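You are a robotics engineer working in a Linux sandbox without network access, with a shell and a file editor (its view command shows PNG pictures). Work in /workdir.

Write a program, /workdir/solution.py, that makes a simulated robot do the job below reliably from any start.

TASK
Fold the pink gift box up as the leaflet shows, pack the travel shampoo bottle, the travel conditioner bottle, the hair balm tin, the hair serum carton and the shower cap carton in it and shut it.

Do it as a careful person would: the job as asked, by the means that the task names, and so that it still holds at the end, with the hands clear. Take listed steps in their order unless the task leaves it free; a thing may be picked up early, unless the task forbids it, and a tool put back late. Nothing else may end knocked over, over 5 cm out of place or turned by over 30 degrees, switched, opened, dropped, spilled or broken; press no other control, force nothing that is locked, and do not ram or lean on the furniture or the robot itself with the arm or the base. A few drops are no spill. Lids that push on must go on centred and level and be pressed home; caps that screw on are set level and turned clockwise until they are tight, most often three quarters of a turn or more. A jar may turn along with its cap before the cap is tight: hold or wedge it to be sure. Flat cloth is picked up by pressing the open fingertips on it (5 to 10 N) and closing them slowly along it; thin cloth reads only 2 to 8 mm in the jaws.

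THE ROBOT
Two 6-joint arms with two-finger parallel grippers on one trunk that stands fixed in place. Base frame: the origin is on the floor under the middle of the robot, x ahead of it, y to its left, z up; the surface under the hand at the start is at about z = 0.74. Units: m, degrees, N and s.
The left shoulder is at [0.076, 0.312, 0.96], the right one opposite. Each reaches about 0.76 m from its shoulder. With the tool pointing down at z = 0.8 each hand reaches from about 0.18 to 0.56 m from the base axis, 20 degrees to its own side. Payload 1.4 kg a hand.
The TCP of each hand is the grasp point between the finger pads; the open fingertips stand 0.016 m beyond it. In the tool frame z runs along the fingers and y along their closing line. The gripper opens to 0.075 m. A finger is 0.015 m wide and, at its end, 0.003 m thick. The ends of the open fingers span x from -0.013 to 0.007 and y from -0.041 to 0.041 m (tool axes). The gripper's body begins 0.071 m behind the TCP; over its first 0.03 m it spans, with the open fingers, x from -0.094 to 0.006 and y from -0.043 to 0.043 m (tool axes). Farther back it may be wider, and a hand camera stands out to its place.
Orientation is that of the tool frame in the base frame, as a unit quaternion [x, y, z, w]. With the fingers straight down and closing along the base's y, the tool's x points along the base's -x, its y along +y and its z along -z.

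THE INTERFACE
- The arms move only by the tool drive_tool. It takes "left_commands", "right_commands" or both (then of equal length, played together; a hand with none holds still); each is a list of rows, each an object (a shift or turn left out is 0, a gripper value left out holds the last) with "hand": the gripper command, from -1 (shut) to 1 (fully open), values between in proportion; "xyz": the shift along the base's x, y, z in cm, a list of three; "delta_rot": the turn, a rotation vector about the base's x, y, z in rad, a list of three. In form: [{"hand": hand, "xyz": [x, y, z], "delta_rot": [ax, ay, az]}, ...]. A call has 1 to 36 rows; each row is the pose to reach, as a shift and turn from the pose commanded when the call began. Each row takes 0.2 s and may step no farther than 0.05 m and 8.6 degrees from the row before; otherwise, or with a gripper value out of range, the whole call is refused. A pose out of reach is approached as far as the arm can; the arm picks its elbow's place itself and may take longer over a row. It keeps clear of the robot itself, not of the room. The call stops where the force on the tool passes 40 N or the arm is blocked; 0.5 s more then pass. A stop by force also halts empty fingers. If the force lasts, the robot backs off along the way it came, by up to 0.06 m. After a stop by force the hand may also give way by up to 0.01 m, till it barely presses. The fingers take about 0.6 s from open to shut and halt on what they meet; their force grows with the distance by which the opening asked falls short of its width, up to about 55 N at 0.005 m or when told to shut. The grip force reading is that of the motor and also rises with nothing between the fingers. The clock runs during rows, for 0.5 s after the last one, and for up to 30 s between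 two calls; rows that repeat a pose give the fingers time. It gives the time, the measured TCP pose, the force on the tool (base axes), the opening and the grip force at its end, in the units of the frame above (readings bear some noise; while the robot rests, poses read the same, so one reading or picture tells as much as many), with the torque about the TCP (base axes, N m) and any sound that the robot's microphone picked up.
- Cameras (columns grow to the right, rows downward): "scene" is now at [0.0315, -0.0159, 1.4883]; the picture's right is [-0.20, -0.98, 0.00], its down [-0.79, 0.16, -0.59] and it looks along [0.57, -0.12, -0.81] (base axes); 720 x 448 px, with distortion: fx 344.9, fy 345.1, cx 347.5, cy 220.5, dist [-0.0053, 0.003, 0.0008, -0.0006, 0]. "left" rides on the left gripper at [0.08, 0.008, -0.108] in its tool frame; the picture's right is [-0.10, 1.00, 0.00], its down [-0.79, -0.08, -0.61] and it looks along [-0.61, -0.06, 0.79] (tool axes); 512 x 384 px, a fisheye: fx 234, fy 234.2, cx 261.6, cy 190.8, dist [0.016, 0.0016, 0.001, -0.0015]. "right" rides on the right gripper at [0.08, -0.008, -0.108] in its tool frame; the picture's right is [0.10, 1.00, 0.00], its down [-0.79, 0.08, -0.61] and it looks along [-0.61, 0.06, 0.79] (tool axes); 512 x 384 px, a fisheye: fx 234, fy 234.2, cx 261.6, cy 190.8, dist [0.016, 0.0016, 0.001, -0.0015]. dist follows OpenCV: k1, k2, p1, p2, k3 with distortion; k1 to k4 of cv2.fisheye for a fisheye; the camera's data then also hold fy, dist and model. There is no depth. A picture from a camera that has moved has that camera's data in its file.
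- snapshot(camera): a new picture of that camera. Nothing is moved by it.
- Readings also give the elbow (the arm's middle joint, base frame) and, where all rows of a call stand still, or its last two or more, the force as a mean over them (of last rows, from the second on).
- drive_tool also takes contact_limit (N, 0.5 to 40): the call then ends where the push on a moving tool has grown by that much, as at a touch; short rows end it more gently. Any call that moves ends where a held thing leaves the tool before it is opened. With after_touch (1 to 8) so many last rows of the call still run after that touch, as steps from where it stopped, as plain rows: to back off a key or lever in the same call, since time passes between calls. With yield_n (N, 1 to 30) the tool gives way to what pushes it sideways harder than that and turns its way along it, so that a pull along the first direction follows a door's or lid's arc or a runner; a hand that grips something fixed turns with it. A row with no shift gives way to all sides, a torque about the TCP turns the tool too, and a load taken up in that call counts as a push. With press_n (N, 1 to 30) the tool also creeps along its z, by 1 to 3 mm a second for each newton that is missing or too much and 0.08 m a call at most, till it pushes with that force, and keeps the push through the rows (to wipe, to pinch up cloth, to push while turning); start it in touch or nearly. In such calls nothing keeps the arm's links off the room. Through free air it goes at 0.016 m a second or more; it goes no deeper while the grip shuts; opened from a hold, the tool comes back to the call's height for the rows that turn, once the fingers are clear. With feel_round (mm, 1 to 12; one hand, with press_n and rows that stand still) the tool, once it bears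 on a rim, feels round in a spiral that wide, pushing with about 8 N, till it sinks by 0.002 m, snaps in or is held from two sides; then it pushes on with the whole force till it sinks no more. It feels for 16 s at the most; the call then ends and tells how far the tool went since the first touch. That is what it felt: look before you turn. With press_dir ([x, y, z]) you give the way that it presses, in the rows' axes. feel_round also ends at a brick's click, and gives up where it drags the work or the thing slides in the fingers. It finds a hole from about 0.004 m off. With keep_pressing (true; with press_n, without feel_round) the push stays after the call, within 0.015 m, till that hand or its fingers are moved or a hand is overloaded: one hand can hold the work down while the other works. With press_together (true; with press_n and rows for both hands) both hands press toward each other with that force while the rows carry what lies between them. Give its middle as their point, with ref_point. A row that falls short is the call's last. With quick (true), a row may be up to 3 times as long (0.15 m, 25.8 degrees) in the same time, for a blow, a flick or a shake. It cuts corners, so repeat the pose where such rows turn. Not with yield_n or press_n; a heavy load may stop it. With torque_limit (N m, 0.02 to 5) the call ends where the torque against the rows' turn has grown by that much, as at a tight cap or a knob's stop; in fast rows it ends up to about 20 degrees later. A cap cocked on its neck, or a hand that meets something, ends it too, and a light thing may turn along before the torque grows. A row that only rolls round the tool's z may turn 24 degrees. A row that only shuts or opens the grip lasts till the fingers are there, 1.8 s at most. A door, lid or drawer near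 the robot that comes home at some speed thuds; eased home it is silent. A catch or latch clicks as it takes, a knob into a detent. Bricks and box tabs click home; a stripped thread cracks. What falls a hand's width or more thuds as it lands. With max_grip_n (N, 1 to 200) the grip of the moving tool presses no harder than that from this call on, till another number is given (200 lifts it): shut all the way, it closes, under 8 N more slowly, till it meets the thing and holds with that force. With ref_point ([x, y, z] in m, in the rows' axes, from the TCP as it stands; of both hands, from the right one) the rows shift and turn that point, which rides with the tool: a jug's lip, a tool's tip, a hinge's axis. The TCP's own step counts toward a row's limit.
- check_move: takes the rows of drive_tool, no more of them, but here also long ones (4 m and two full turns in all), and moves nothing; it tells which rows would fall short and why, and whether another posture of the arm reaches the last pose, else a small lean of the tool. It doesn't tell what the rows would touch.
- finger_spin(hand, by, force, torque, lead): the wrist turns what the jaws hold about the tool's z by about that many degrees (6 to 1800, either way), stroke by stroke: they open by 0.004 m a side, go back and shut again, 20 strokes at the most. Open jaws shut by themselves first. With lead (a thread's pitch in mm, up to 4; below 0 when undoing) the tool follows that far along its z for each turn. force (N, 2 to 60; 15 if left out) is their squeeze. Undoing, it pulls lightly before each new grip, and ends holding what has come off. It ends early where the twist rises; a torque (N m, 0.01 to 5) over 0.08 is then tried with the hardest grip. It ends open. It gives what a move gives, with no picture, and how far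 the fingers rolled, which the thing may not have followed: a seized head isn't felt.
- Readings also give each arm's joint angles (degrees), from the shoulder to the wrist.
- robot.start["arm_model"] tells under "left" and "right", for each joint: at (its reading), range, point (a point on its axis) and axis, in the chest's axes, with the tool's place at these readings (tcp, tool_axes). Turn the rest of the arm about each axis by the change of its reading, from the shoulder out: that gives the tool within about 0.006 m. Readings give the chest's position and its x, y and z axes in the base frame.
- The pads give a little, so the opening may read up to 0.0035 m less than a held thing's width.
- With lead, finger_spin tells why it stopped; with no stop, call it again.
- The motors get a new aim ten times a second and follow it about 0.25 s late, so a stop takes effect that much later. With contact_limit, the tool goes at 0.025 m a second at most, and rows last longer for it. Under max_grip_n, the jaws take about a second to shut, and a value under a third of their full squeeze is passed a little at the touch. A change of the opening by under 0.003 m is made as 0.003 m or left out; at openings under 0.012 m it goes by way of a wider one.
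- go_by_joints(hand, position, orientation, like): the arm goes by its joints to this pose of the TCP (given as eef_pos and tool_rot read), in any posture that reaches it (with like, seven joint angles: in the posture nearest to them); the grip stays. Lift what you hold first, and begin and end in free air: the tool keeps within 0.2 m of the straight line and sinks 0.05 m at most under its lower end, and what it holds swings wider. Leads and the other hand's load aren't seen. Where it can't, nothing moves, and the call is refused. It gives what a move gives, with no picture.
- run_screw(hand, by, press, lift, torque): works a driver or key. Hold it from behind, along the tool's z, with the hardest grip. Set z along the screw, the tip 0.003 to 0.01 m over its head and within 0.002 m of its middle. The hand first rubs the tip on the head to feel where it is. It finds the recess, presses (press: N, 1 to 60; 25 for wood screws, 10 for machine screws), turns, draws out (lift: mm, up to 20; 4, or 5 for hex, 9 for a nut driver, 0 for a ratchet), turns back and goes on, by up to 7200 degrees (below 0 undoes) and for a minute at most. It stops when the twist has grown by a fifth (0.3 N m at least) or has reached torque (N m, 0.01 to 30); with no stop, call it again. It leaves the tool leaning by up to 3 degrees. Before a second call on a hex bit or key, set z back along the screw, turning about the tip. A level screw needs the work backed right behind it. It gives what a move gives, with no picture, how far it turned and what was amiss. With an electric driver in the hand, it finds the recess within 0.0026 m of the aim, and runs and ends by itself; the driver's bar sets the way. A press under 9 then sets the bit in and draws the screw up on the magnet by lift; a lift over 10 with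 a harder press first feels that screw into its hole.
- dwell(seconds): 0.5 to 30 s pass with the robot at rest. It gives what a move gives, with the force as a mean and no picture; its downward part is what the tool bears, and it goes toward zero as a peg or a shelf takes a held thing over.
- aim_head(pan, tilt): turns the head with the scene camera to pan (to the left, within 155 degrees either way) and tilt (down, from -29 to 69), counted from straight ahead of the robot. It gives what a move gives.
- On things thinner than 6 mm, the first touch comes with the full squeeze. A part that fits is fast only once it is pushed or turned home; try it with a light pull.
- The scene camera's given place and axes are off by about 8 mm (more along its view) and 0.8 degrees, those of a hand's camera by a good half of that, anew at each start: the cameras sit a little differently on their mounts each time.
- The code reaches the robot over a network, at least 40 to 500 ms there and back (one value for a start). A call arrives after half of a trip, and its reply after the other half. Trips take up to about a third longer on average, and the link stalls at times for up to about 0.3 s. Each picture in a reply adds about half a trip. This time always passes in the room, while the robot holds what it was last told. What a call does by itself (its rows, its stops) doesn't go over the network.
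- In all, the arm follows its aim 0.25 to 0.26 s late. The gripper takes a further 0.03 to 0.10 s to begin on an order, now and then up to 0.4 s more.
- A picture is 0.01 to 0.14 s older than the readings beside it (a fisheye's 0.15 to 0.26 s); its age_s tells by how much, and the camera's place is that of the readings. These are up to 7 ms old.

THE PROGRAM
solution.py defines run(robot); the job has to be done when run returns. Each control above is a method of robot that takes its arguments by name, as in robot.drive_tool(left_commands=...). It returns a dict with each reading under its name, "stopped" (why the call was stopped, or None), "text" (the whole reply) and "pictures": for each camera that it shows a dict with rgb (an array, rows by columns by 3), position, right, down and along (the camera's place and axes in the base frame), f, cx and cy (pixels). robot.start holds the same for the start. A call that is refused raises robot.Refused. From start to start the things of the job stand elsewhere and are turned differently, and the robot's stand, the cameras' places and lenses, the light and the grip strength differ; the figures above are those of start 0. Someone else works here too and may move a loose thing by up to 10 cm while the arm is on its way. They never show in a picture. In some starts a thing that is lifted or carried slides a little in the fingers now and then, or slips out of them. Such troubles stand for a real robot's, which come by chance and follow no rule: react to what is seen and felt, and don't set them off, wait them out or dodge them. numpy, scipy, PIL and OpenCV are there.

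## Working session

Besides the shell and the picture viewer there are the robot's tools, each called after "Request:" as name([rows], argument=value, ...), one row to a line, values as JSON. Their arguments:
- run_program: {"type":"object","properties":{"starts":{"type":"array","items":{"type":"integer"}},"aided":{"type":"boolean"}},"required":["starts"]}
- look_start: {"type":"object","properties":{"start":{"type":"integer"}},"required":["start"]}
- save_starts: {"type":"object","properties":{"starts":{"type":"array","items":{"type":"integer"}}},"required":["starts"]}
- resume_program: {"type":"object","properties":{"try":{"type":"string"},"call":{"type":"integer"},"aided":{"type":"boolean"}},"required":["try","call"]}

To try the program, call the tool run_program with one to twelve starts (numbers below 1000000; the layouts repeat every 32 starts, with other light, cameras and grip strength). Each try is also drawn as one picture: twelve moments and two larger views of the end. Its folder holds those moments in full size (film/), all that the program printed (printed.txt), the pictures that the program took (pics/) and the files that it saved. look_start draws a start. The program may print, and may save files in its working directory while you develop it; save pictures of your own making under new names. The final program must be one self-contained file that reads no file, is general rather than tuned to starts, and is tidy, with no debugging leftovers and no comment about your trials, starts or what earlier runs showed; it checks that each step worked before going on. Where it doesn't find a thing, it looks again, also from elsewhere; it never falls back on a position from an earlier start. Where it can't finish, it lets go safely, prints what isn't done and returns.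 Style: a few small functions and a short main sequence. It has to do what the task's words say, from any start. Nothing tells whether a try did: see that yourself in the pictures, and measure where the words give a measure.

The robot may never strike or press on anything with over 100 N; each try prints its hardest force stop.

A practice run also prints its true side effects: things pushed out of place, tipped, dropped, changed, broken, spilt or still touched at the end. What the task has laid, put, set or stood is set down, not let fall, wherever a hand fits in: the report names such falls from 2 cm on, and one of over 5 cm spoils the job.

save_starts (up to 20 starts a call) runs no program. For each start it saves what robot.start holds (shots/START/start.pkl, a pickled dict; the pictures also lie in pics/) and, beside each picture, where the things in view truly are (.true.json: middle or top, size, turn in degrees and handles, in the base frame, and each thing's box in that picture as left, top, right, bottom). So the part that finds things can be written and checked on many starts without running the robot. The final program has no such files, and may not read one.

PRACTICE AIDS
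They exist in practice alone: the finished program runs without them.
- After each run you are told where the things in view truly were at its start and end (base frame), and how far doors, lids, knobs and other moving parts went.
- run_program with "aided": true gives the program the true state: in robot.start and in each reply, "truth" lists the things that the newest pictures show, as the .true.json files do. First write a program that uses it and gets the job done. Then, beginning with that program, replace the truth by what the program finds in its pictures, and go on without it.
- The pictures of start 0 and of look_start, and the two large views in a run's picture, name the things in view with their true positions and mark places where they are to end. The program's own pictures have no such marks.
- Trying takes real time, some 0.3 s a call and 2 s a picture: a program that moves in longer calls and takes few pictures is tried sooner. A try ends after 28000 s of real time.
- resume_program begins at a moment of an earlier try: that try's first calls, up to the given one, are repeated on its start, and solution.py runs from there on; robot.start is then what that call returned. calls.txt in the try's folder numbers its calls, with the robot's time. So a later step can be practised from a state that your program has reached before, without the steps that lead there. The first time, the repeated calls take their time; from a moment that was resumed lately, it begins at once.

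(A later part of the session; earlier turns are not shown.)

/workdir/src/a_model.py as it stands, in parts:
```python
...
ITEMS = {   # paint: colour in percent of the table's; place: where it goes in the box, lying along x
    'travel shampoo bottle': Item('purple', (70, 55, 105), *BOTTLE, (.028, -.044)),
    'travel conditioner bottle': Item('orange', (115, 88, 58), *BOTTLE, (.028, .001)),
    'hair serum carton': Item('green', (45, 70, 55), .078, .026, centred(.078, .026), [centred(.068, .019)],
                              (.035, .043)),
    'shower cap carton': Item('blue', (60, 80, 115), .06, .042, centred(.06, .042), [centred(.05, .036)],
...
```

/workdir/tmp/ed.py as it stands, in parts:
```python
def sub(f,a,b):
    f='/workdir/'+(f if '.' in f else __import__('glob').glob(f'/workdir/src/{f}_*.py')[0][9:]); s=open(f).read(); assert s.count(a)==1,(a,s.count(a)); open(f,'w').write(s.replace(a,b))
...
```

```bash
cd /workdir; cat src/e_hold.py src/f_fold.py
```

```text
# ---------------------------------------------------------------- finding, holding and moving the box

FLAT_PLACE = V(.393, -.115, -4)                 # where both hands reach all round the blank
LID_PLACE = V(.475, -.01, -28)                  # where the right hand can roll both wings
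PACKING_PLACE = V(.4, -.04, -6)

Grip = namedtuple('Grip', 'hand tip axes thickness press')
GRIPS = {'far side': Grip('right', V(SIDE_X, -.055, .004), down(90, 0, -15), .003, 18),
         'near side': Grip('right', V(-SIDE_X, -.06, .004), down(270, 0, -20), .003, 18),
         'front': Grip('left', V(-.035, .0833, .02), down(180, -12), .009, 12)}


def near(pose, other, within=.012):
    return norm(pose[:2] - other[:2]) < within and abs(pose[2] - other[2]) < 300 * within


def locate(rig, *names):
    """Measure where the box stands and how far the named panels are folded. True if it had not moved much."""
    before = rig.box
    rig.box, angles = measure_box(rig.view(), rig.box, rig.folds, names)
    rig.folds.update(angles)
    return near(rig.box, before, .02)


def slide_blank(rig):
    """Slide the flat blank under the fingertips toward where it is folded. True once it lies there."""
    spots = {'left': V(-.02, .13, 2 * HALF), 'right': V(0, -.2, 2 * HALF)}
    start, goal = rig.box, FLAT_PLACE
    origin, Q = placed(start)
    if distance(origin + Q @ spots['left']) > .6:
        nearest = min(points[:, 0].min() for points, _ in box_shape(start, {}))
        spots, goal = {'right': V(-.03, -.05, 2 * HALF)}, V(max(goal[0], start[0] + .23 - nearest), goal[1], start[2])
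    frames = [placed(start + t * (goal - start)) for t in np.linspace(0, 1.15, 5)]
    paths = {}
    for hand, spot in spots.items():
        tips = [origin + Q @ spot - TABLE * Z for origin, Q in frames]
        pull = 3.4 * (tips[-1] - tips[0]) / (norm(tips[-1] - tips[0]) + .002) - 8 * Z
        axes = [rig.leaning(hand, tip + .04 * Z, down(180 - 70 * SIDE[hand], 0, 12 * SIDE[hand])) for tip in tips]
        paths[hand] = [at(tip, R, 0, pull) for tip, R in zip(tips, axes)]
        rig.travel(hand, shifted(paths[hand][0], .03 * Z), WORLD, clear=.06)
    if locate(rig):
        rig.move(WORLD, step=.01, **{hand: [shifted(path[0], .006 * Z, force=NONE), path[0]._replace(force=-8 * Z)] + path
                                     for hand, path in paths.items()})
        ends = {hand: rig.pose(hand, WORLD)[0] for hand in paths}
        rig.move(WORLD, step=.015, **{hand: [at(end, force=-4 * Z), at(end + .03 * Z)] for hand, end in ends.items()})
        rig.box = goal
        locate(rig)


def lay_out(rig):
    for _ in range(5):
        if near(rig.box, FLAT_PLACE):
            return True
        slide_blank(rig)
    return False


def holding(rig, force=NONE, pitch=0, up=0):
    """The waypoint of the hand that holds the box, with the box pitched about the crease that it rests on."""
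    origin, Q = placed(rig.box)
    _, tip, axes = rig.held
    pivot = Y * (BACK_Y if pitch > 0 else FRONT_Y + HALF)
    return at(pivot + Rx(pitch) @ (Q.T @ (tip - origin) + up * Z - pivot), Rx(pitch) @ Q.T @ axes, None, force)


def release(rig):
    """Let go of the box, if it is held."""
    if rig.held:
        hand, loose = GRIPS[rig.held[0]].hand, holding(rig)
        rig.move(**{hand: [loose]})
        rig.set_grip(hand, .035)
        rig.move(**{hand: [shifted(loose, .075 * Z)]})
        rig.held = None


def pinches(rig, wall):
    return abs(rig.opening(GRIPS[wall].hand) - GRIPS[wall].thickness) < .6 * GRIPS[wall].thickness + .0005


def take(rig, wall, place):
    """Hold the box down by a wall, at this place."""
    hand, tip, axes, _, press = GRIPS[wall]
    for _ in range(5):
        if rig.held and rig.held[0] == wall and pinches(rig, wall):
            if near(rig.box, place):
                return
            carry(rig, place)
            continue
        release(rig)
        rig.travel(hand, at(tip + .07 * Z, axes, .045), clear=.08)
        if locate(rig):
            rig.move(step=.03, **{hand: [at(tip + up * Z, axes) for up in (.07, .008, .002)] + [at(tip, force=-3 * Z)]})
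            rig.set_grip(hand, 0)
            rig.move(**{hand: [at(force=-press * Z)]})
            rig.held = (wall, *rig.arms[hand].aim[:2])
            locate(rig)
    raise Stuck(f'the box could not be taken by its {wall}')


def carry(rig, place):
    wall, lifted, level = rig.held[0], holding(rig, up=.004), holding(rig)
    hand = GRIPS[wall].hand
    rig.move(**{hand: [level, lifted]})
    rig.box = place
    rig.move(step=.025, swing=5, **{hand: [lifted, level, level._replace(force=-GRIPS[wall].press * Z)]})
    rig.held = (wall, *rig.arms[hand].aim[:2])
    locate(rig)


def jaw(axes, way):
    """The line along which the fingers close, pointing this way."""
    return axes[:, 1] * np.sign(axes[:, 1] @ way)


def touching(point, lever, axes, grip, force):
    """The waypoint at which a spot of a finger, this far from the fingertips' middle, pushes at a point."""
    return at(point - lever, axes, grip, force, np.cross(lever, force))


def strayed(rig, hand, limit=.025):
    """Whether a pushing hand has run away from its aim, as it does when it slips off."""
    return norm(rig.lag(hand)) > limit


# ---------------------------------------------------------------- folding
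# The card springs back by over a third, so a crease that has to stay is bent far past its angle.

EDGE = SIDE_X + SIDE_HIGH
SIDE_PUSH = {1: (-.05, .376), -1: (.04, -.3)}   # y of the push on each side, and its slant toward the holder


def outer_pad(s, lean, x, z, push=0, lift=0, press=0, grip=OPEN, up=0):
    """The outer pad at a side's edge. It pushes inward and lifts, while the inner fingertip presses down."""
    (y, slant), axes = SIDE_PUSH[s], down(90, s * lean)
    across = jaw(axes, s * X) * grip / 2
    w = touching(V(s * x, y, z), across - up * axes[:, 2], axes, grip, V(-s * push, push * slant, lift))
    return w._replace(force=w.force - press * Z, torque=w.torque + np.cross(across, press * Z))


def raise_side(rig, hand, s, held, up):
    """Stand up a side whose edge lies against the pad, and bend it over. True if it was bent far enough."""
    def at_edge(angle, lean, push, press=0, grip=OPEN):
        high = SIDE_HIGH * sin(angle) - .001 - .003 * (angle > 40)
        return outer_pad(s, lean, SIDE_X + SIDE_HIGH * cos(angle), high, push, 0, press, grip, up)

    def on_face(angle, push):
        x, z = SIDE_X + radius * cos(angle) + HALF * sin(angle), HALF + radius * sin(angle) - HALF * cos(angle)
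        return outer_pad(s, 0, x, z, push * sin(angle), push * cos(angle), grip=.05)

    def reached():
        tip, axes = rig.pose(hand)
        x, _, z = (tip + jaw(axes, s * X) * rig.opening(hand) / 2) * (s, 1, 1) - (SIDE_X, 0, HALF)
        return heading((x, z)), np.hypot(x, z)

    other, more = OTHER[hand], 0
    rig.move(swing=4, **{other: [held(8)], hand: [at_edge(25, -3, 8, 2), at_edge(38, -12, 9, 3)]})
    for angle, lean, push in ((52, -12, 8.5), (66, -8, 8), (80, -3, 7), (95, 0, 6)):
        if strayed(rig, hand, .035):
            return False
        waypoint = at_edge(angle, lean, push + more, grip=OPEN - (angle - 52) / 1800)
        rig.move(step=.008, **{other: [held(push + more)], hand: [waypoint]})
        more = np.clip(more + 120 * s * rig.lag(hand)[0], -2, 4)
    push, radius = 6 + more, np.clip(reached()[1] - .004, .024, .035)
    for angle in (110, 128, 149, 149, 149):
        if strayed(rig, hand, .03):
            return False
        rig.move(step=.008, hold=8 * (angle == 149), **{other: [held(push * sin(angle))], hand: [on_face(angle, push)]})
        short = angle - reached()[0]
        push = np.clip(push + (1.7 + .09 * short if angle < 149 else .3 * short), 3, 14)
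    away = [outer_pad(s, 0, SIDE_X + .018, high, grip=.05) for high in (.04, .075)]
    rig.move(step=.015, **{other: [held(2), held(0)],
                           hand: [on_face(130, .5 * push), on_face(110, .2 * push), on_face(90, 0), *away]})
    return short < 15


def lever_blank(rig, held):
    """Lift the far edge while the near side is held down. That bends the near crease, and the far edge stays up."""
    def pad(x, z, *forces, lean=5):
        return outer_pad(1, lean, x, z, *forces, grip=.06)

    def arc(angle, lift):
        span = EDGE + SIDE_X
        return pad(span * cos(angle) - SIDE_X, span * sin(angle), 8 * cos(angle) + sin(angle),
                   cos(angle) - 8 * sin(angle) + lift, lean=5 - angle / 2.7)

    for _ in range(4):
        rig.move(step=.03, right=[pad(EDGE + .008, high) for high in (.04, .008, .003)] + [pad(EDGE + .008, 0, 0, -3)])
        rig.move(step=.006, left=[held(0), held(8)], right=[pad(EDGE, 0, 3, -3), pad(EDGE, 0, 8, -3)])
        rig.move(hold=5, left=[held(5.6)], right=[arc(angle, 2.5) for angle in np.linspace(7.5, 45, 6)])
        if not strayed(rig, 'right'):
            rig.move(left=[held(8)], right=[arc(angle, 0) for angle in np.linspace(37, 12, 4)])
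            if not strayed(rig, 'right'):
                rig.move(step=.015, left=[held(0)], right=[pad(.136, .048, lean=2)])
                return
        x, _, z = rig.pose('right')[0]
        rig.move(left=[held(0)], right=[pad(x + .06, z + .02, lean=-5), pad(EDGE + .015, .06)])


def side_stands(rig, hand, s, raised):
    if not raised:
        rig.withdraw(hand)
    rig.folds[f'{NAME[s]} side'] = 82 if raised else 20
    locate(rig, f'{NAME[s]} side')
    return raised and rig.folds[f'{NAME[s]} side'] > 60


def fold_far_side(rig):
    def held(push):
        return at(spot, force=(push / 2, -push * SIDE_PUSH[1][1] / 2, -23))

    spot = V(-.125, .05, .003)
    if not lay_out(rig):
        return False
    rig.travel('left', at(spot + .04 * Z, down(90, 0, 5), 0), clear=.07)
    rig.travel('right', outer_pad(1, 5, EDGE + .012, .05, grip=.06), clear=.07)
    if not locate(rig):
        return False
    rig.move(step=.03, left=[at(spot + .04 * Z), at(spot + .008 * Z), at(), at(spot, force=-4 * Z), held(0)])
    if rig.folds.get('far side', 0) < 15:
        lever_blank(rig, held)
    rig.move(step=.015, right=[outer_pad(1, lean, EDGE + .012, high) for lean, high in ((4, .045), (7, .02), (7, .006))])
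    rig.move(step=.006, left=[held(0), held(7)], right=[outer_pad(1, 7, EDGE - .002, .008, push) for push in (3, 7)])
    raised = raise_side(rig, 'right', 1, held, .015)
    if not raised:
        rig.withdraw('right')
    rig.move(step=.01, left=[at(spot), at(spot + .03 * Z)])
    rig.folds['near side'] = 7
    return side_stands(rig, 'right', 1, raised)


def fold_near_side(rig):
    def held(push):
        return holding(rig, (-push / 2, -push * SIDE_PUSH[-1][1] / 2, -20))

    take(rig, 'far side', FLAT_PLACE)
    rig.folds['far side'] = 89
    rig.move(step=.03, left=[outer_pad(-1, 2, EDGE + .01, high) for high in (.05, .02, .01, .003)]
             + [outer_pad(-1, 2, EDGE + .01, 0, 0, -3)])
    rig.move(step=.006, right=[held(0), held(8)], left=[outer_pad(-1, 2, EDGE - .002, .001, push, -2) for push in (3, 8)])
    return side_stands(rig, 'left', -1, raise_side(rig, 'left', -1, held, .013))


def sweep_ear(rig, hand, s, end, axes):
    """Sweep an ear round with the shut fingers. True if it was bent far enough."""
    corners = V(*[(x, y * half, -high) for high, half, xs in ((0, .003, (.006, -.006)), (.02, .0066, (.006, -.0236)))
                  for x in xs for y in (1, -1)]) @ axes.T

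    def outward(angle):
        return V(s * cos(angle), end * sin(angle), 0)

    def on_ear(angle, push=0, gap=0, up=0):
        along, out = outward(angle + 90), outward(angle)
        contact = corners[np.argsort(corners @ out)[:3]].mean(0)
        return at(V(s * (SIDE_X + .002), end * EAR_Y, .024 + up) + along * (.04 - contact @ along)
                  + out * (HALF + gap - (corners @ out).min()), axes, 0, -push * out)

    name, more = f"{NAME[s]} {'front' if end > 0 else 'back'} ear", 0
    rig.travel(hand, on_ear(0, gap=.02, up=.05), clear=.08)
    rig.move(**{hand: [on_ear(0, gap=.02)]})
    rig.move(step=.02, **{hand: [on_ear(angle, .8 + angle / 120) for angle in (0, 25, 50, 75, 100, 120, 135)]})
    for _ in range(3):
        rig.move(hold=6, **{hand: [on_ear(152, 2.1 + more)]})
        short = rig.lag(hand) @ outward(152)
        more = np.clip(more + 120 * short, -1.5, 3)
    rig.move(step=.02, **{hand: [on_ear(135, 1), on_ear(115), on_ear(95), on_ear(75), on_ear(70, gap=.005, up=.05)]})
    rig.folds[name] = 90
    locate(rig, name)
    return abs(short) < .008 and rig.folds[name] > 60


def fold_far_front_ear(rig):
    take(rig, 'far side', FLAT_PLACE)
    rig.move(left=[at(V(-.06, .14, .09), down(90)), at(V(-.02, .14, .09), down(225, -27, 22))])
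    return sweep_ear(rig, 'left', 1, 1, down(225, -27, 22))


def fold_near_front_ear(rig):
    take(rig, 'near side', FLAT_PLACE)
    rig.folds.update({'far side': 82, 'near side': 89})
    return sweep_ear(rig, 'left', -1, 1, down(235, 8, 18))


def on_inner_wall(front, roll, radius, lean, grip, force, up=0):
    """The leading finger on the inner wall's outer face, with the front wall and the roll at these angles."""
    def way(angle):
        return V(0, cos(angle), sin(angle))

    point = (V(0, FRONT_Y, HALF) + WALL * way(front) + .0068 * way(front + roll / 2) + radius * way(front + roll)
             - HALF * way(front + roll + 90))
    axes = down(180, 0, lean)
    lever = -jaw(axes, Y) * (grip / 2 + (.003 + .19 * up) * (up > 0)) - up * axes[:, 2]
    return touching(point, lever, axes, grip, V(0, *force))


def fold_front_wall(rig):
    """Raise the front wall, roll its top and the inner wall over the ears, and squeeze them together."""
    def at_edge(front, roll, force):
        return on_inner_wall(front, roll, .0465, 22, 0, force, .017)

    take(rig, 'near side', FLAT_PLACE)
    rig.move(step=.025, right=[holding(rig), holding(rig, pitch=7, up=.003)],
             left=[at(V(0, .15, .09), down(180, 0, 22), 0), at(V(0, .21, .06)), at(V(0, .21, .012))])
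    rig.move(step=.008, left=[at_edge(13, 4, (-2, 0)), at_edge(13, 4, (-3, 0))])
    rig.move(left=[at_edge(13, 6, (-3, 1))], right=[holding(rig), holding(rig, (0, 2, -18))])
    rig.move(step=.012, left=[at_edge(30, 20, (-3, 1)), at_edge(50, 30, (-3, 0))])
    for stage in ((70, 36, .03, 22, 0, (-3, -1)), (88, 45, .03, 22, .04, (-2.5, -3)), (90, 72, .03, 22, .06, (-1.5, -5.5)),
                  (90, 100, .032, 22, .06, (-1, -6)), (90, 130, .035, 18, .044, (-1, -7)),
                  (90, 150, .037, 8, .034, (-2, -8)), (90, 155, .04, 0, .028, (-3, -8))):
        rig.move(step=.01, left=[on_inner_wall(*stage)])
    rig.move(hold=3, left=[at(V(0, EAR_Y, .016), grip=0, force=-3 * Y)])
    doubled = pinches(rig, 'front')
    rig.move(left=[at(V(0, EAR_Y, .02))])
    rig.set_grip('left', .03)
    rig.move(left=[at(V(0, EAR_Y, .07))])
    rig.folds.update(front=90, top=90, inner=90)
    return doubled


def lock_front_wall(rig):
    """Press on the wall's top till the inner wall's two tabs click into the floor."""
    top = V(0, .081, .052)
    locate(rig)
    rig.move(step=.02, left=[at(top + .02 * Z, down(120, 0, -2), 0), at(top + .006 * Z), at(top, force=-3 * Z)])
    rig.move(left=[at(top, force=-16 * Z)])
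    rig.move(left=[at(top), at(top + .04 * Z, down(180), .04)])
    rig.folds.update({name: 90 for name in PANELS if 'side' in name or 'front' in name})
    return rig.clicks >= 2


def fold_back_ear(rig, s):
    release_side = rig.held and rig.held[0] != 'front'
    if release_side:
        release(rig)
        rig.move(right=[at(V(-.09, -.12, .1), down(200, 0, -10))])
    take(rig, 'front', FLAT_PLACE)
    return sweep_ear(rig, 'right', s, -1, down(125, 5, 0) if s < 0 else down(110, 5, -14))


def on_lid(back, lid, along):
    """A point of the lid's outer face with the back wall and the lid at these angles, the ways in and along."""
    def way(angle):
        return V(0, -cos(angle), sin(angle))

    inward, ahead = way(back + lid + 90), way(back + lid)
    return V(0, BACK_Y, HALF) + WALL * way(back) + along * ahead - HALF * inward, inward, ahead


def behind_lid(back, lid, lean, push=0, thrust=0, up=0, along=.167, gap=0):
    """The shut fingers behind the lid. They push across it, and thrust along it toward its crease."""
    point, inward, ahead = on_lid(back, lid, along)
    axes = down(180, -110 * max(point[2] - .03, 0), lean)
    lever = jaw(axes, Y) * (.003 + .22 * up) - up * axes[:, 2]
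    return touching(point - .02 * X - gap * inward, lever, axes, 0, push * inward - thrust * ahead)


def raise_back_wall(rig):
    """Tip the box to get a finger under the flap's edge, and stand the back wall and the lid up."""
    def at_edge(back, lid, *forces):
        return behind_lid(back, lid, -35, *forces, up=.035, along=LID + FLAP)

    take(rig, 'front', FLAT_PLACE)
    rig.move(left=[holding(rig), holding(rig, pitch=-12, up=.002)],
             right=[at(V(0, -.2, .12), down(180, 0, -30), 0), at(V(-.02, -.36, .1), down(180, 0, -35)),
                    at(V(-.02, -.36, .012))])
    rig.move(step=.012, right=[at_edge(7, 4, 0, 1.5), at_edge(7, 4, 0, 2.5)])
    rig.move(left=[holding(rig), holding(rig, (0, -1, -12))], right=[at_edge(7, 4, .5, 2.5)])
    rig.move(step=.025, right=[at_edge(25, 15, .7, 2), at_edge(42, 28, .8, 1.5), behind_lid(55, 40, -30, 1, .5),
                               behind_lid(64, 48, -25, 1)], hold=5)
    rig.move(step=.025, hold=15, right=[behind_lid(60, 35, -25, 1, along=.1), behind_lid(70, 25, -20, 1, along=.05),
                                        behind_lid(80, 15, -15, 2, along=.01), behind_lid(92, 10, -12, 5, along=-.01)])
    rig.move(right=[behind_lid(80, 15, -20, along=.01), behind_lid(55, 20, -40, along=.03, gap=.01),
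                    behind_lid(45, 20, -40, along=.05, gap=.03), behind_lid(45, 20, -40, along=.22, gap=.03),
                    at(V(0, -.28, .24), down(180, -18, -35))])
    rig.folds.update(back=39, lid=13)
    locate(rig, 'back', 'lid')
    return rig.folds['back'] + rig.folds['lid'] > 35


def roll_wing(rig, s):
    """Pinch a wing of the standing lid from above and roll it over."""
    def on_wing(angle, grip, along=.124, bend=0, back=45, lid=17):
        point, inward, ahead = on_lid(back, lid, along)
        out = s * X * cos(angle) + inward * sin(angle)
        return at(point + HALF * inward + s * WING_X * X + .033 * out,
                  down(180 + angle if s > 0 else -angle, 0, back + lid - 90), grip, torque=s * bend * ahead)

    take(rig, 'front', LID_PLACE)
    rig.move(right=[at(on_wing(0, 0, .24).tip * (0, 1, 1), down(250 - 50 * s, -5, -28), OPEN), on_wing(0, OPEN, .23)])
    locate(rig, 'back', 'lid')
    rig.move(right=[on_wing(0, OPEN, along, back=rig.folds['back'] + 3, lid=rig.folds['lid'] + 2) for along in (.2, .124)])
    rig.move(right=[on_wing(0, 0), at(), at()])
    pinched = rig.opening('right') > .001
    rig.move(hold=3, right=[on_wing(angle, 0, bend=.06 + angle / 700) for angle in np.linspace(21, 126, 6)])
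    rig.move(right=[on_wing(96, 0, bend=.1), on_wing(68, 0)])
    rig.set_grip('right', .04)
    rig.move(right=[on_wing(68, .04, .22)])
    rig.folds[f'{NAME[s]} wing'] = 65 * pinched
    return pinched


def on_tab(crease, inward, azimuth, angle, lean=None, grip=0, push=0, press=0, bend=0, up=0):
    """The outer fingertip on the outer face of a tab of the lid, which lies flat; the tab is bent by the angle."""
    axis, lean = np.cross(Z, inward), angle - 90 if lean is None else lean
    into = inward * sin(angle) + Z * cos(angle)
    point = V(*crease, HALF + up) + .029 * (Z * sin(angle) - inward * cos(angle)) - HALF * into
    lever = (Z * sin(lean) - inward * cos(lean)) * max(grip, 2 * HALF) / 2
    w = touching(point, lever, turn(axis * lean) @ down(azimuth), grip, push * into - press * Z)
    return w._replace(torque=w.torque + bend * axis)


def fold_flap(rig):
    """Pinch the flap, lay the lid flat by it and lean it over. It keeps a spring that later holds the box shut."""
    def on_flap(back, lid, flap, grip, radius=.029, bend=0):
        point, inward, _ = on_lid(back, lid, LID)
        angle = back + lid + flap
        return at(point + HALF * inward + V(-.035, -radius * cos(angle), radius * sin(angle)),
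                  down(180, 0, angle - 90), grip, torque=-bend * X)

    tab = partial(on_tab, (-.035, BACK_Y - WALL - LID), Y, 180)
    take(rig, 'front', LID_PLACE)
    rig.move(right=[at(on_flap(39, 13, 0, 0, .09).tip, down(240, 0, -35), OPEN), on_flap(39, 13, 0, OPEN, .08)])
    locate(rig, 'back', 'lid')
    rest = rig.folds['back'], rig.folds['lid'], 0
    rig.move(right=[on_flap(*rest, OPEN, .08), on_flap(*rest, OPEN)])
    rig.set_grip('right', 0)
    if rig.opening('right') < .001:
        rig.move(right=[on_flap(*rest, OPEN), on_flap(*rest, OPEN, .09)])
        return False
    rig.move(step=.025, right=[on_flap(30, 8, 30, 0, bend=.1), on_flap(18, 3, 65, 0, bend=.15), on_flap(6, 0, 100, 0, bend=.2)])
    rig.folds.update(back=0, lid=4, flap=66)
    rig.move(step=.02, hold=2, right=[tab(angle, press=5, bend=.25) for angle in (115, 127)])
    rig.move(right=[tab(100, press=3, bend=.1), tab(84, press=1)])
    rig.set_grip('right', .04)
    rig.move(right=[tab(78, -4, up=.06)._replace(grip=.04)])
    locate(rig, 'back', 'lid')
    return True


def crease_wing(rig, s):
    """Press a wing flat onto the lid, so that it springs back no farther than square."""
    tab = partial(on_tab, (s * WING_X, -.22), -s * X, 270)
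    take(rig, 'front', LID_PLACE)
    over, around = [tab(72, 3 * s - 8, up=up)._replace(grip=.05) for up in (.07, .002)]
    rig.travel('right', over, clear=.08)
    rig.move(step=.03, right=[around, tab(76, 3 * s - 8, up=.002), at(), at(), tab(90, press=4, bend=.1)])
    if rig.opening('right') < .001:
        rig.withdraw('right', grip=.05)
        return False
    rig.move(step=.02, right=[tab(angle, press=5, bend=.25) for angle in (115, 128, 140)])
    rig.move(step=.01, swing=5, hold=8, right=[tab(142, 48, .008, 6, 3), tab(146, 40, .016, 8, 4), tab(155, 28, .024, 9, 5),
                                               tab(168, 12, .026, 10, 6), tab(178, 0, .026, 12, 12)])
    flat = rig.lag('right')[2] < .006 and not strayed(rig, 'right')
    rig.move(step=.012, right=[tab(160, 10, .03, 5, 2), tab(135, 10, .04, 3), tab(110, 5, .04, 1), tab(95, 0, .04),
                               tab(90, 0, .04, up=.06)])
    rig.folds[f'{NAME[s]} wing'] = 94
    return flat
```

```bash
cd /workdir; cat src/g_shut.py src/h_main.py dev.py; cat tmp/ed.py; cat show
```

```text
# ---------------------------------------------------------------- shutting

def straddle(back, lid, lean, grip, force=(0, 0), down_by=.022):
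    """The right hand's rear finger behind the lid's end and its front finger over the flap."""
    corner, _, ahead = on_lid(back, lid, LID + HALF)
    axes = down(180, -110 * max(corner[2] - .03, 0) - 8 * (back + lid > 100), lean)
    tip = corner + down_by * (-ahead if back + lid > 90 + lean else axes[:, 2])
    return touching(tip + .06 * X, -jaw(axes, Y) * grip / 2, axes, grip, V(0, *force))


def vee(lid, flap, push=0, press=0, up=0, radius=.026, wider=0):
    """The left hand's upper fingertip on the lid and its lower one on the flap."""
    corner, inward, ahead = on_lid(90, lid, LID)
    angle = 90 + lid + flap
    into = V(0, sin(angle), cos(angle))
    upper, lower = corner - .05 * ahead, corner + HALF * (inward - into) + radius * V(0, -cos(angle), sin(angle))
    across = (lower - upper) * (1 + wider / norm(lower - upper))
    axes = down(180, 0, heading((across[1], -across[2]))) @ Ry(-20)
    return at(upper + across / 2 + (-.05, 0, up), axes, norm(across), push * into - press * Z,
              np.cross(across / 2, push * into + press * Z))


def backstop(push=0, gap=0, up=0):
    """The right hand's shut fingers behind the back wall."""
    return at(V(-.05, BACK_Y - .005 - gap, .036 + up), down(180, 0, -22), 0, push * Y)


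def swing_lid_over(rig):
    """Raise the lid and bring it down till the flap hangs just over the front wall."""
    first = straddle(8, 4, -42, OPEN)
    take(rig, 'front', PACKING_PLACE)
    rig.travel('right', shifted(first, V(0, -.045, .08)))
    rig.move(left=[holding(rig), holding(rig, pitch=-8, up=.002)],
             right=[shifted(first, V(0, -.045, 0)), shifted(first, V(0, -.02, -.005))])
    rig.move(step=.012, right=[straddle(8, 4, -42, OPEN, (1, 0))])
    rig.move(left=[holding(rig), holding(rig, (0, -1, -12))], right=[straddle(8, 4, -42, OPEN, (1.5, .5))])
    rig.move(step=.025, right=[straddle(30, 10, -42, OPEN, (1.5, .5)), straddle(55, 16, -45, OPEN, (1.2, .3)),
                               straddle(72, 20, -52, OPEN, (1, 0)), straddle(84, 20, -55, OPEN, (1.2, 0))])
    rig.move(step=.015, right=[straddle(84, 20, -55, grip, (1.2, 0)) for grip in (.065, .055, .045, .036)]
             + [straddle(87, 21, -30, .036, (1, -3.5))])
    release(rig)
    rig.move(left=[at(V(-.04, .19, .13), down(180, -15, 20), OPEN)])
    rig.move(step=.012, right=[straddle(90, 32, -24, .036, (.7, -2.5)), straddle(90, 45, -22, .04, (.5, -2)),
                               straddle(90, 58, -25, .04, (0, -2)), straddle(90, 68, -52, .03, (0, -1.5), .03)])
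    rig.folds.update(back=90, lid=68)
    locate(rig)


def tuck_flap(rig):
    """Hold the flap in while the lid goes down, and press the lid home."""
    def on_top(lid, press):
        axes = down(180, -13, -10)
        return touching(on_lid(90, lid, LID - .05)[0] - .05 * X, -.03 * jaw(axes, Y), axes, .06, -press * Z)

    rig.move(step=.02, left=[vee(68, 65, up=.04), vee(68, 65, up=.008), vee(70, 66, 1, 1)])
    rig.move(step=.03, right=[at(rig.pose('right')[0] + (0, -.02, .025)), backstop(0, .03, .07), backstop(0, .015),
                              backstop(1)])
    more = 0
    for lid, flap, push in ((71, 80, 2), (72, 95, 3.3), (73, 106, 4.2), (74, 106, 4.2), (77, 106, 4.2), (80, 104, 4)):
        waypoint = vee(lid, flap, push + more, 2 * (flap > 90))
        rig.move(step=.008, left=[waypoint], right=[backstop(-waypoint.force[1])])
        more = np.clip(more - 120 * (rig.lag('right')[1] - rig.lag('left')[1] - .006), -2, 2.5)
    rig.move(step=.008, left=[vee(80, 98, 2, 3), vee(80, 94, 0, 3, radius=.02, wider=.008)],
             right=[backstop(2), backstop(1)])
    rig.move(step=.008, left=[on_top(81, 4), on_top(85, 6), on_top(90, 8)])
    rig.move(hold=5, left=[on_top(90, 11)], right=[backstop(3)])
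    rig.move(step=.008, left=[on_top(90, 0), on_top(80, 0), on_top(68, 0)], right=[backstop(), backstop(0, .02)])


def shut(rig):
    swing_lid_over(rig)
    tuck_flap(rig)
    rig.folds.update(back=90, lid=90, flap=90)
    for hand in SIDE:
        rig.park(hand, .13)
    locate(rig, 'lid')
    return rig.folds['lid'] > 84


# ---------------------------------------------------------------- the job

def get_ready(rig):
    rig.call('aim_head', pan=0, tilt=58)
    survey(rig)
    for hand in SIDE:
        calibrate(rig, hand, round_about, (.002, .4))
    recentre(rig)
    return True


def fine_tune(rig):
    survey(rig)
    for hand in SIDE:
        calibrate(rig, hand, as_at_work, (.0008, .25))
    return True


def set_down(rig):
    rig.move(right=[at(V(0, -.25, .12), down(220, 0, -20))])
    take(rig, 'front', PACKING_PLACE)
    release(rig)
    rig.park('right')
    return True


STEPS = [('find the box', get_ready), ('make room', make_room), ('lay the box out', lay_out),
         ('calibrate the arms', fine_tune),
         ('fold the far side', fold_far_side), ('fold the near side', fold_near_side),
         ('fold the far front ear', fold_far_front_ear), ('fold the near front ear', fold_near_front_ear),
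         ('fold the front wall', fold_front_wall), ('lock the front wall', lock_front_wall),
         ('fold the near back ear', partial(fold_back_ear, s=-1)), ('fold the far back ear', partial(fold_back_ear, s=1)),
         ('raise the back wall', raise_back_wall),
         ('fold the far wing', partial(roll_wing, s=1)), ('fold the near wing', partial(roll_wing, s=-1)),
         ('fold the flap', fold_flap),
         ('crease the far wing', partial(crease_wing, s=1)), ('crease the near wing', partial(crease_wing, s=-1)),
         ('set the box down', set_down), ('pack the items', pack), ('shut the lid', shut)]


def run(robot):
    rig = Rig(robot)
    for i, (name, step) in enumerate(STEPS):
        try:
            if not any(step(rig) for _ in range(3)):
                raise Stuck(f'three tries to {name} failed')
        except Stuck as trouble:
            print(f'Stopped: {trouble}. Not done:', ', '.join(name for name, _ in STEPS[i:]))
            break


# ================================================================ practice logging
import pickle, sys, time as _time, traceback, base64
LOG=open('log.txt','w')
def log(*a): print(*a,file=LOG,flush=True)
np.set_printoptions(precision=1,suppress=True,linewidth=220)
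SHORT={'right side':'RS','left side':'LS','right front ear':'RF','left front ear':'LF','right back ear':'RB','left back ear':'LB','front wall':'FW','wall top':'WT','inner wall':'IW','back wall':'BW','lid':'LID','right lid wing':'RW','left lid wing':'LW','lid flap':'FL'}
MINE={'near side':'RS','far side':'LS','near front ear':'RF','far front ear':'LF','near back ear':'RB','far back ear':'LB','front':'FW','top':'WT','inner':'IW','back':'BW','lid':'LID','near wing':'RW','far wing':'LW','flap':'FL'}
D=dict(n=0,T={},shown={},t0=_time.time(),frames={})
def ints(v): return '['+' '.join(str(int(round(x))) for x in v)+']'
def dump(*x):
    with open('data.pkl','ab') as f: pickle.dump(x,f)
def _where():
    f=[x for x in traceback.extract_stack() if x.filename==_where.__code__.co_filename and not x.name.startswith('_') and x.name not in('run','call','play','move','<module>','<lambda>','<listcomp>')]
    return '>'.join(x.name for x in f[-2:])+f':{f[-1].lineno}' if f else ''
def _truth(rig,reply):
    out=[]; S=D['shown']
    for t in reply.get('truth',[]):
        k=t['name'].replace('pink gift box','box').replace('box ',''); D['T'][k]=t
        if k=='box':
            v=V(*(V(*t['centre'])-placed(rig.box)[0])@placed(rig.box)[1]*1000,wrap(t['yaw']-180-rig.box[2]),t['tilt'])
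            if abs(v-S.get(k,99)).max()>1.4: S[k]=v; out.append('box'+ints(v))
        elif k in SHORT and 'now' in t:
            if abs(t['now']-S.get(k,0))>1.9: S[k]=t['now']; out.append(f"{SHORT[k]}{t['now']:.0f}")
        elif k in ITEMS:
            v=V(*(V(*t['centre'])-(0,0,.75))*1000,t['yaw'],t['tilt'])
            if abs(v-S.get(k,999)).max()>2.5: S[k]=v; out.append(ITEMS[k].colour+ints(v))
    return ' '.join(out)
_call=Rig.call
def _logged(rig,control,**a):
    D['n']+=1
    try: reply=_call(rig,control,**a)
    except rig.robot.Refused as e: log(D['n'],_where(),'REFUSED',str(e)[:150]); D['n']-=1; raise
    hands=[h for h in SIDE if h+'_commands' in a or a.get('hand')==h]; Q=placed(rig.box)[1]
    s=' '.join(f"{h[0]}{ints(rig.lag(h)*1000)}a{norm(rotvec(rig.pose(h,WORLD)[1]@rig.arms[h].aim[1].T)):.0f}F{ints(-Q.T@rig.reply[h+'_contact_force'])}o{rig.opening(h)*1000:.0f}" for h in hands)
    notes=[l[:110] for l in reply['text'].split('\n') if re.search('heard|short',l)]+(['STOP '+reply['stopped'][:80]] if reply.get('stopped') else [])
    log(D['n'],f"{rig.reply['time']:.0f}s",_where(),a.get('camera',''),s,'|',_truth(rig,reply),*notes)
    return reply
Rig.call=_logged
def _spy(name,show):
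    f=globals()[name]
    def _g(*a,**k):
        r=f(*a,**k); m=show(r,*a,**k)
        if m: log('  =',name,m)
        return r
    globals()[name]=_g
def _items(r,view,*a,**k):
    return ' '.join(ITEMS[n].colour+(ints([*(p[:2]-D['T'][n]['centre'][:2])*1000,wrap(p[2]-D['T'][n]['yaw'],180)*(ITEMS[n].colour!='white')]) if n in D['T'] else ints(p*(1000,1000,1))) for n,p in r.items()) or 'none'
_spy('find_items',_items)
def _cal(r,rig,hand,*a):
    arm=rig.arms[hand]; dump('cal',hand,arm.errors,arm.sightings); res=[]
    for q,place,axes,W in arm.sightings:
        p,R=arm.camera(q); res.append(f"{'f' if q is None else ''}{norm(p-place)*1000:.0f}/{norm(rotvec(R@axes.T)):.1f}")
    return f"{hand} {arm.errors} "+' '.join(res)
_spy('calibrate',_cal)
_spy('refit_camera',lambda r,*a:f"{ints(r.values[:3]*1000)} {r.values[3:]} n{r.count}")
if 'locate' in globals():
    def _loc(r,rig,*names,**k):
        t=D['T'].get('box')
        if not t: return f"{rig.box*(1000,1000,1)} "+' '.join(f"{MINE[n]}{rig.folds[n]:.0f}" for n in names)
        inv={v:k for k,v in SHORT.items()}; dump('loc',D['n'],rig.box,dict(rig.folds),names,D['T'],rig.scene)
        return 'err'+ints([*(rig.box[:2]-t['centre'][:2])@Rz(rig.box[2])[:2,:2]*1000,wrap(rig.box[2]+180-t['yaw'])])+' '+' '.join(f"{MINE[n]}{rig.folds[n]:.0f}/{D['T'].get(inv[MINE[n]],{}).get('now',-99):.0f}" for n in names)
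    _spy('locate',_loc)
_init=Rig.__init__
def _start(rig,robot):
    _init(rig,robot); D['rig']=rig
    if STATE:
        s=pickle.loads(base64.b64decode(STATE)); D['n']=s.pop('n')
        for h,a in s.pop('arms').items(): rig.arms[h].__dict__.update(a)
        rig.__dict__.update(s)
    log(_truth(rig,robot.start))
Rig.__init__=_start
def _step(i,n,f):
    def _g(rig):
        s={k:v for k,v in rig.__dict__.items() if k not in('robot','reply','arms')}
        dump('state',i,D['n'],pickle.dumps({**s,'n':D['n'],'arms':{h:a.__dict__ for h,a in rig.arms.items()}}))
        log(f"== {i} {n} call {D['n']} robot {rig.reply['time']:.0f}s real {_time.time()-D['t0']:.0f}s"); r=f(rig)
        inv={v:k for k,v in SHORT.items()}; log('== ->',bool(r),' '.join(f"{k}{D['T'][inv[k]]['now']:.0f}" for k in MINE.values() if abs(D['T'].get(inv[k],{}).get('now',0))>1.5)); return r
    return _g
STEPS=[(n,_step(i,n,f)) for i,(n,f) in enumerate(STEPS)][FIRST:LAST]
_run=run
def run(robot):
    try: _run(robot)
    except Exception as e: print(repr(e),[f.lineno for f in traceback.extract_tb(e.__traceback__)]); log('CRASH',traceback.format_exc())
    log(f"== end robot {D['rig'].reply['time']:.0f}s real {_time.time()-D['t0']:.0f}s from {_time.strftime('%X',_time.gmtime(D['t0']))}")
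def sub(f,a,b):
    f='/workdir/'+(f if '.' in f else __import__('glob').glob(f'/workdir/src/{f}_*.py')[0][9:]); s=open(f).read(); assert s.count(a)==1,(a,s.count(a)); open(f,'w').write(s.replace(a,b))
def cut(f,a,z,b):
    "replace from a up to (not including) z; z=None: to the end"
    f='/workdir/'+(f if '.' in f else __import__('glob').glob(f'/workdir/src/{f}_*.py')[0][9:]); s=open(f).read(); assert s.count(a)==1,(a,s.count(a)); i=s.index(a); j=len(s) if z is None else s.index(z,i+1); open(f,'w').write(s[:i]+b+s[j:])
#!/usr/bin/env python3
import sys,re,argparse
from sheet import *
p=argparse.ArgumentParser(); p.add_argument('-r'); p.add_argument('-c'); p.add_argument('-w',type=int,default=480); p.add_argument('-n',type=int,default=4); p.add_argument('-p',default=''); p.add_argument('-q',action='store_true'); p.add_argument('-s',default=':'); p.add_argument('-x')
a=p.parse_args(); run='runs/'+a.r if a.r else last()
if not a.q:
    t=open(run+'/log.txt').read()
    if a.x=='l': t=re.sub(r'l\[.*?o[\d.]+ ','',t)
    if a.x=='r': t=re.sub(r'r\[.*?o[\d.]+ ','',t)
    print(re.sub(r' +',' ',t))
import os; os.path.exists("tmp/a.png") and os.remove("tmp/a.png")
f=eval(f'pics(run,a.p)[{a.s}]')
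if f: sheet(f,cols=a.n,w=a.w,rot=True,crop=eval(a.c) if a.c else None); print(len(f),'pics')
```

```bash
cd /workdir; python3 - <<'E'
import sys; sys.path.insert(0,'tmp')
from ed import *
sub('a',"(.028, -.044)","(.028, -.047)")
sub('a',"(.028, .001)","(.028, 0)")
sub('a',"(.035, .043)","(.035, .044)")
E
./mk -l 10 && tail -3 solution.py | cut -c1-100
```

```text
    try: _run(robot)
    except Exception as e: print(repr(e),[f.lineno for f in traceback.extract_tb(e.__traceback__)]);
    log(f"== end robot {D['rig'].reply['time']:.0f}s real {_time.time()-D['t0']:.0f}s from {_time.st
```

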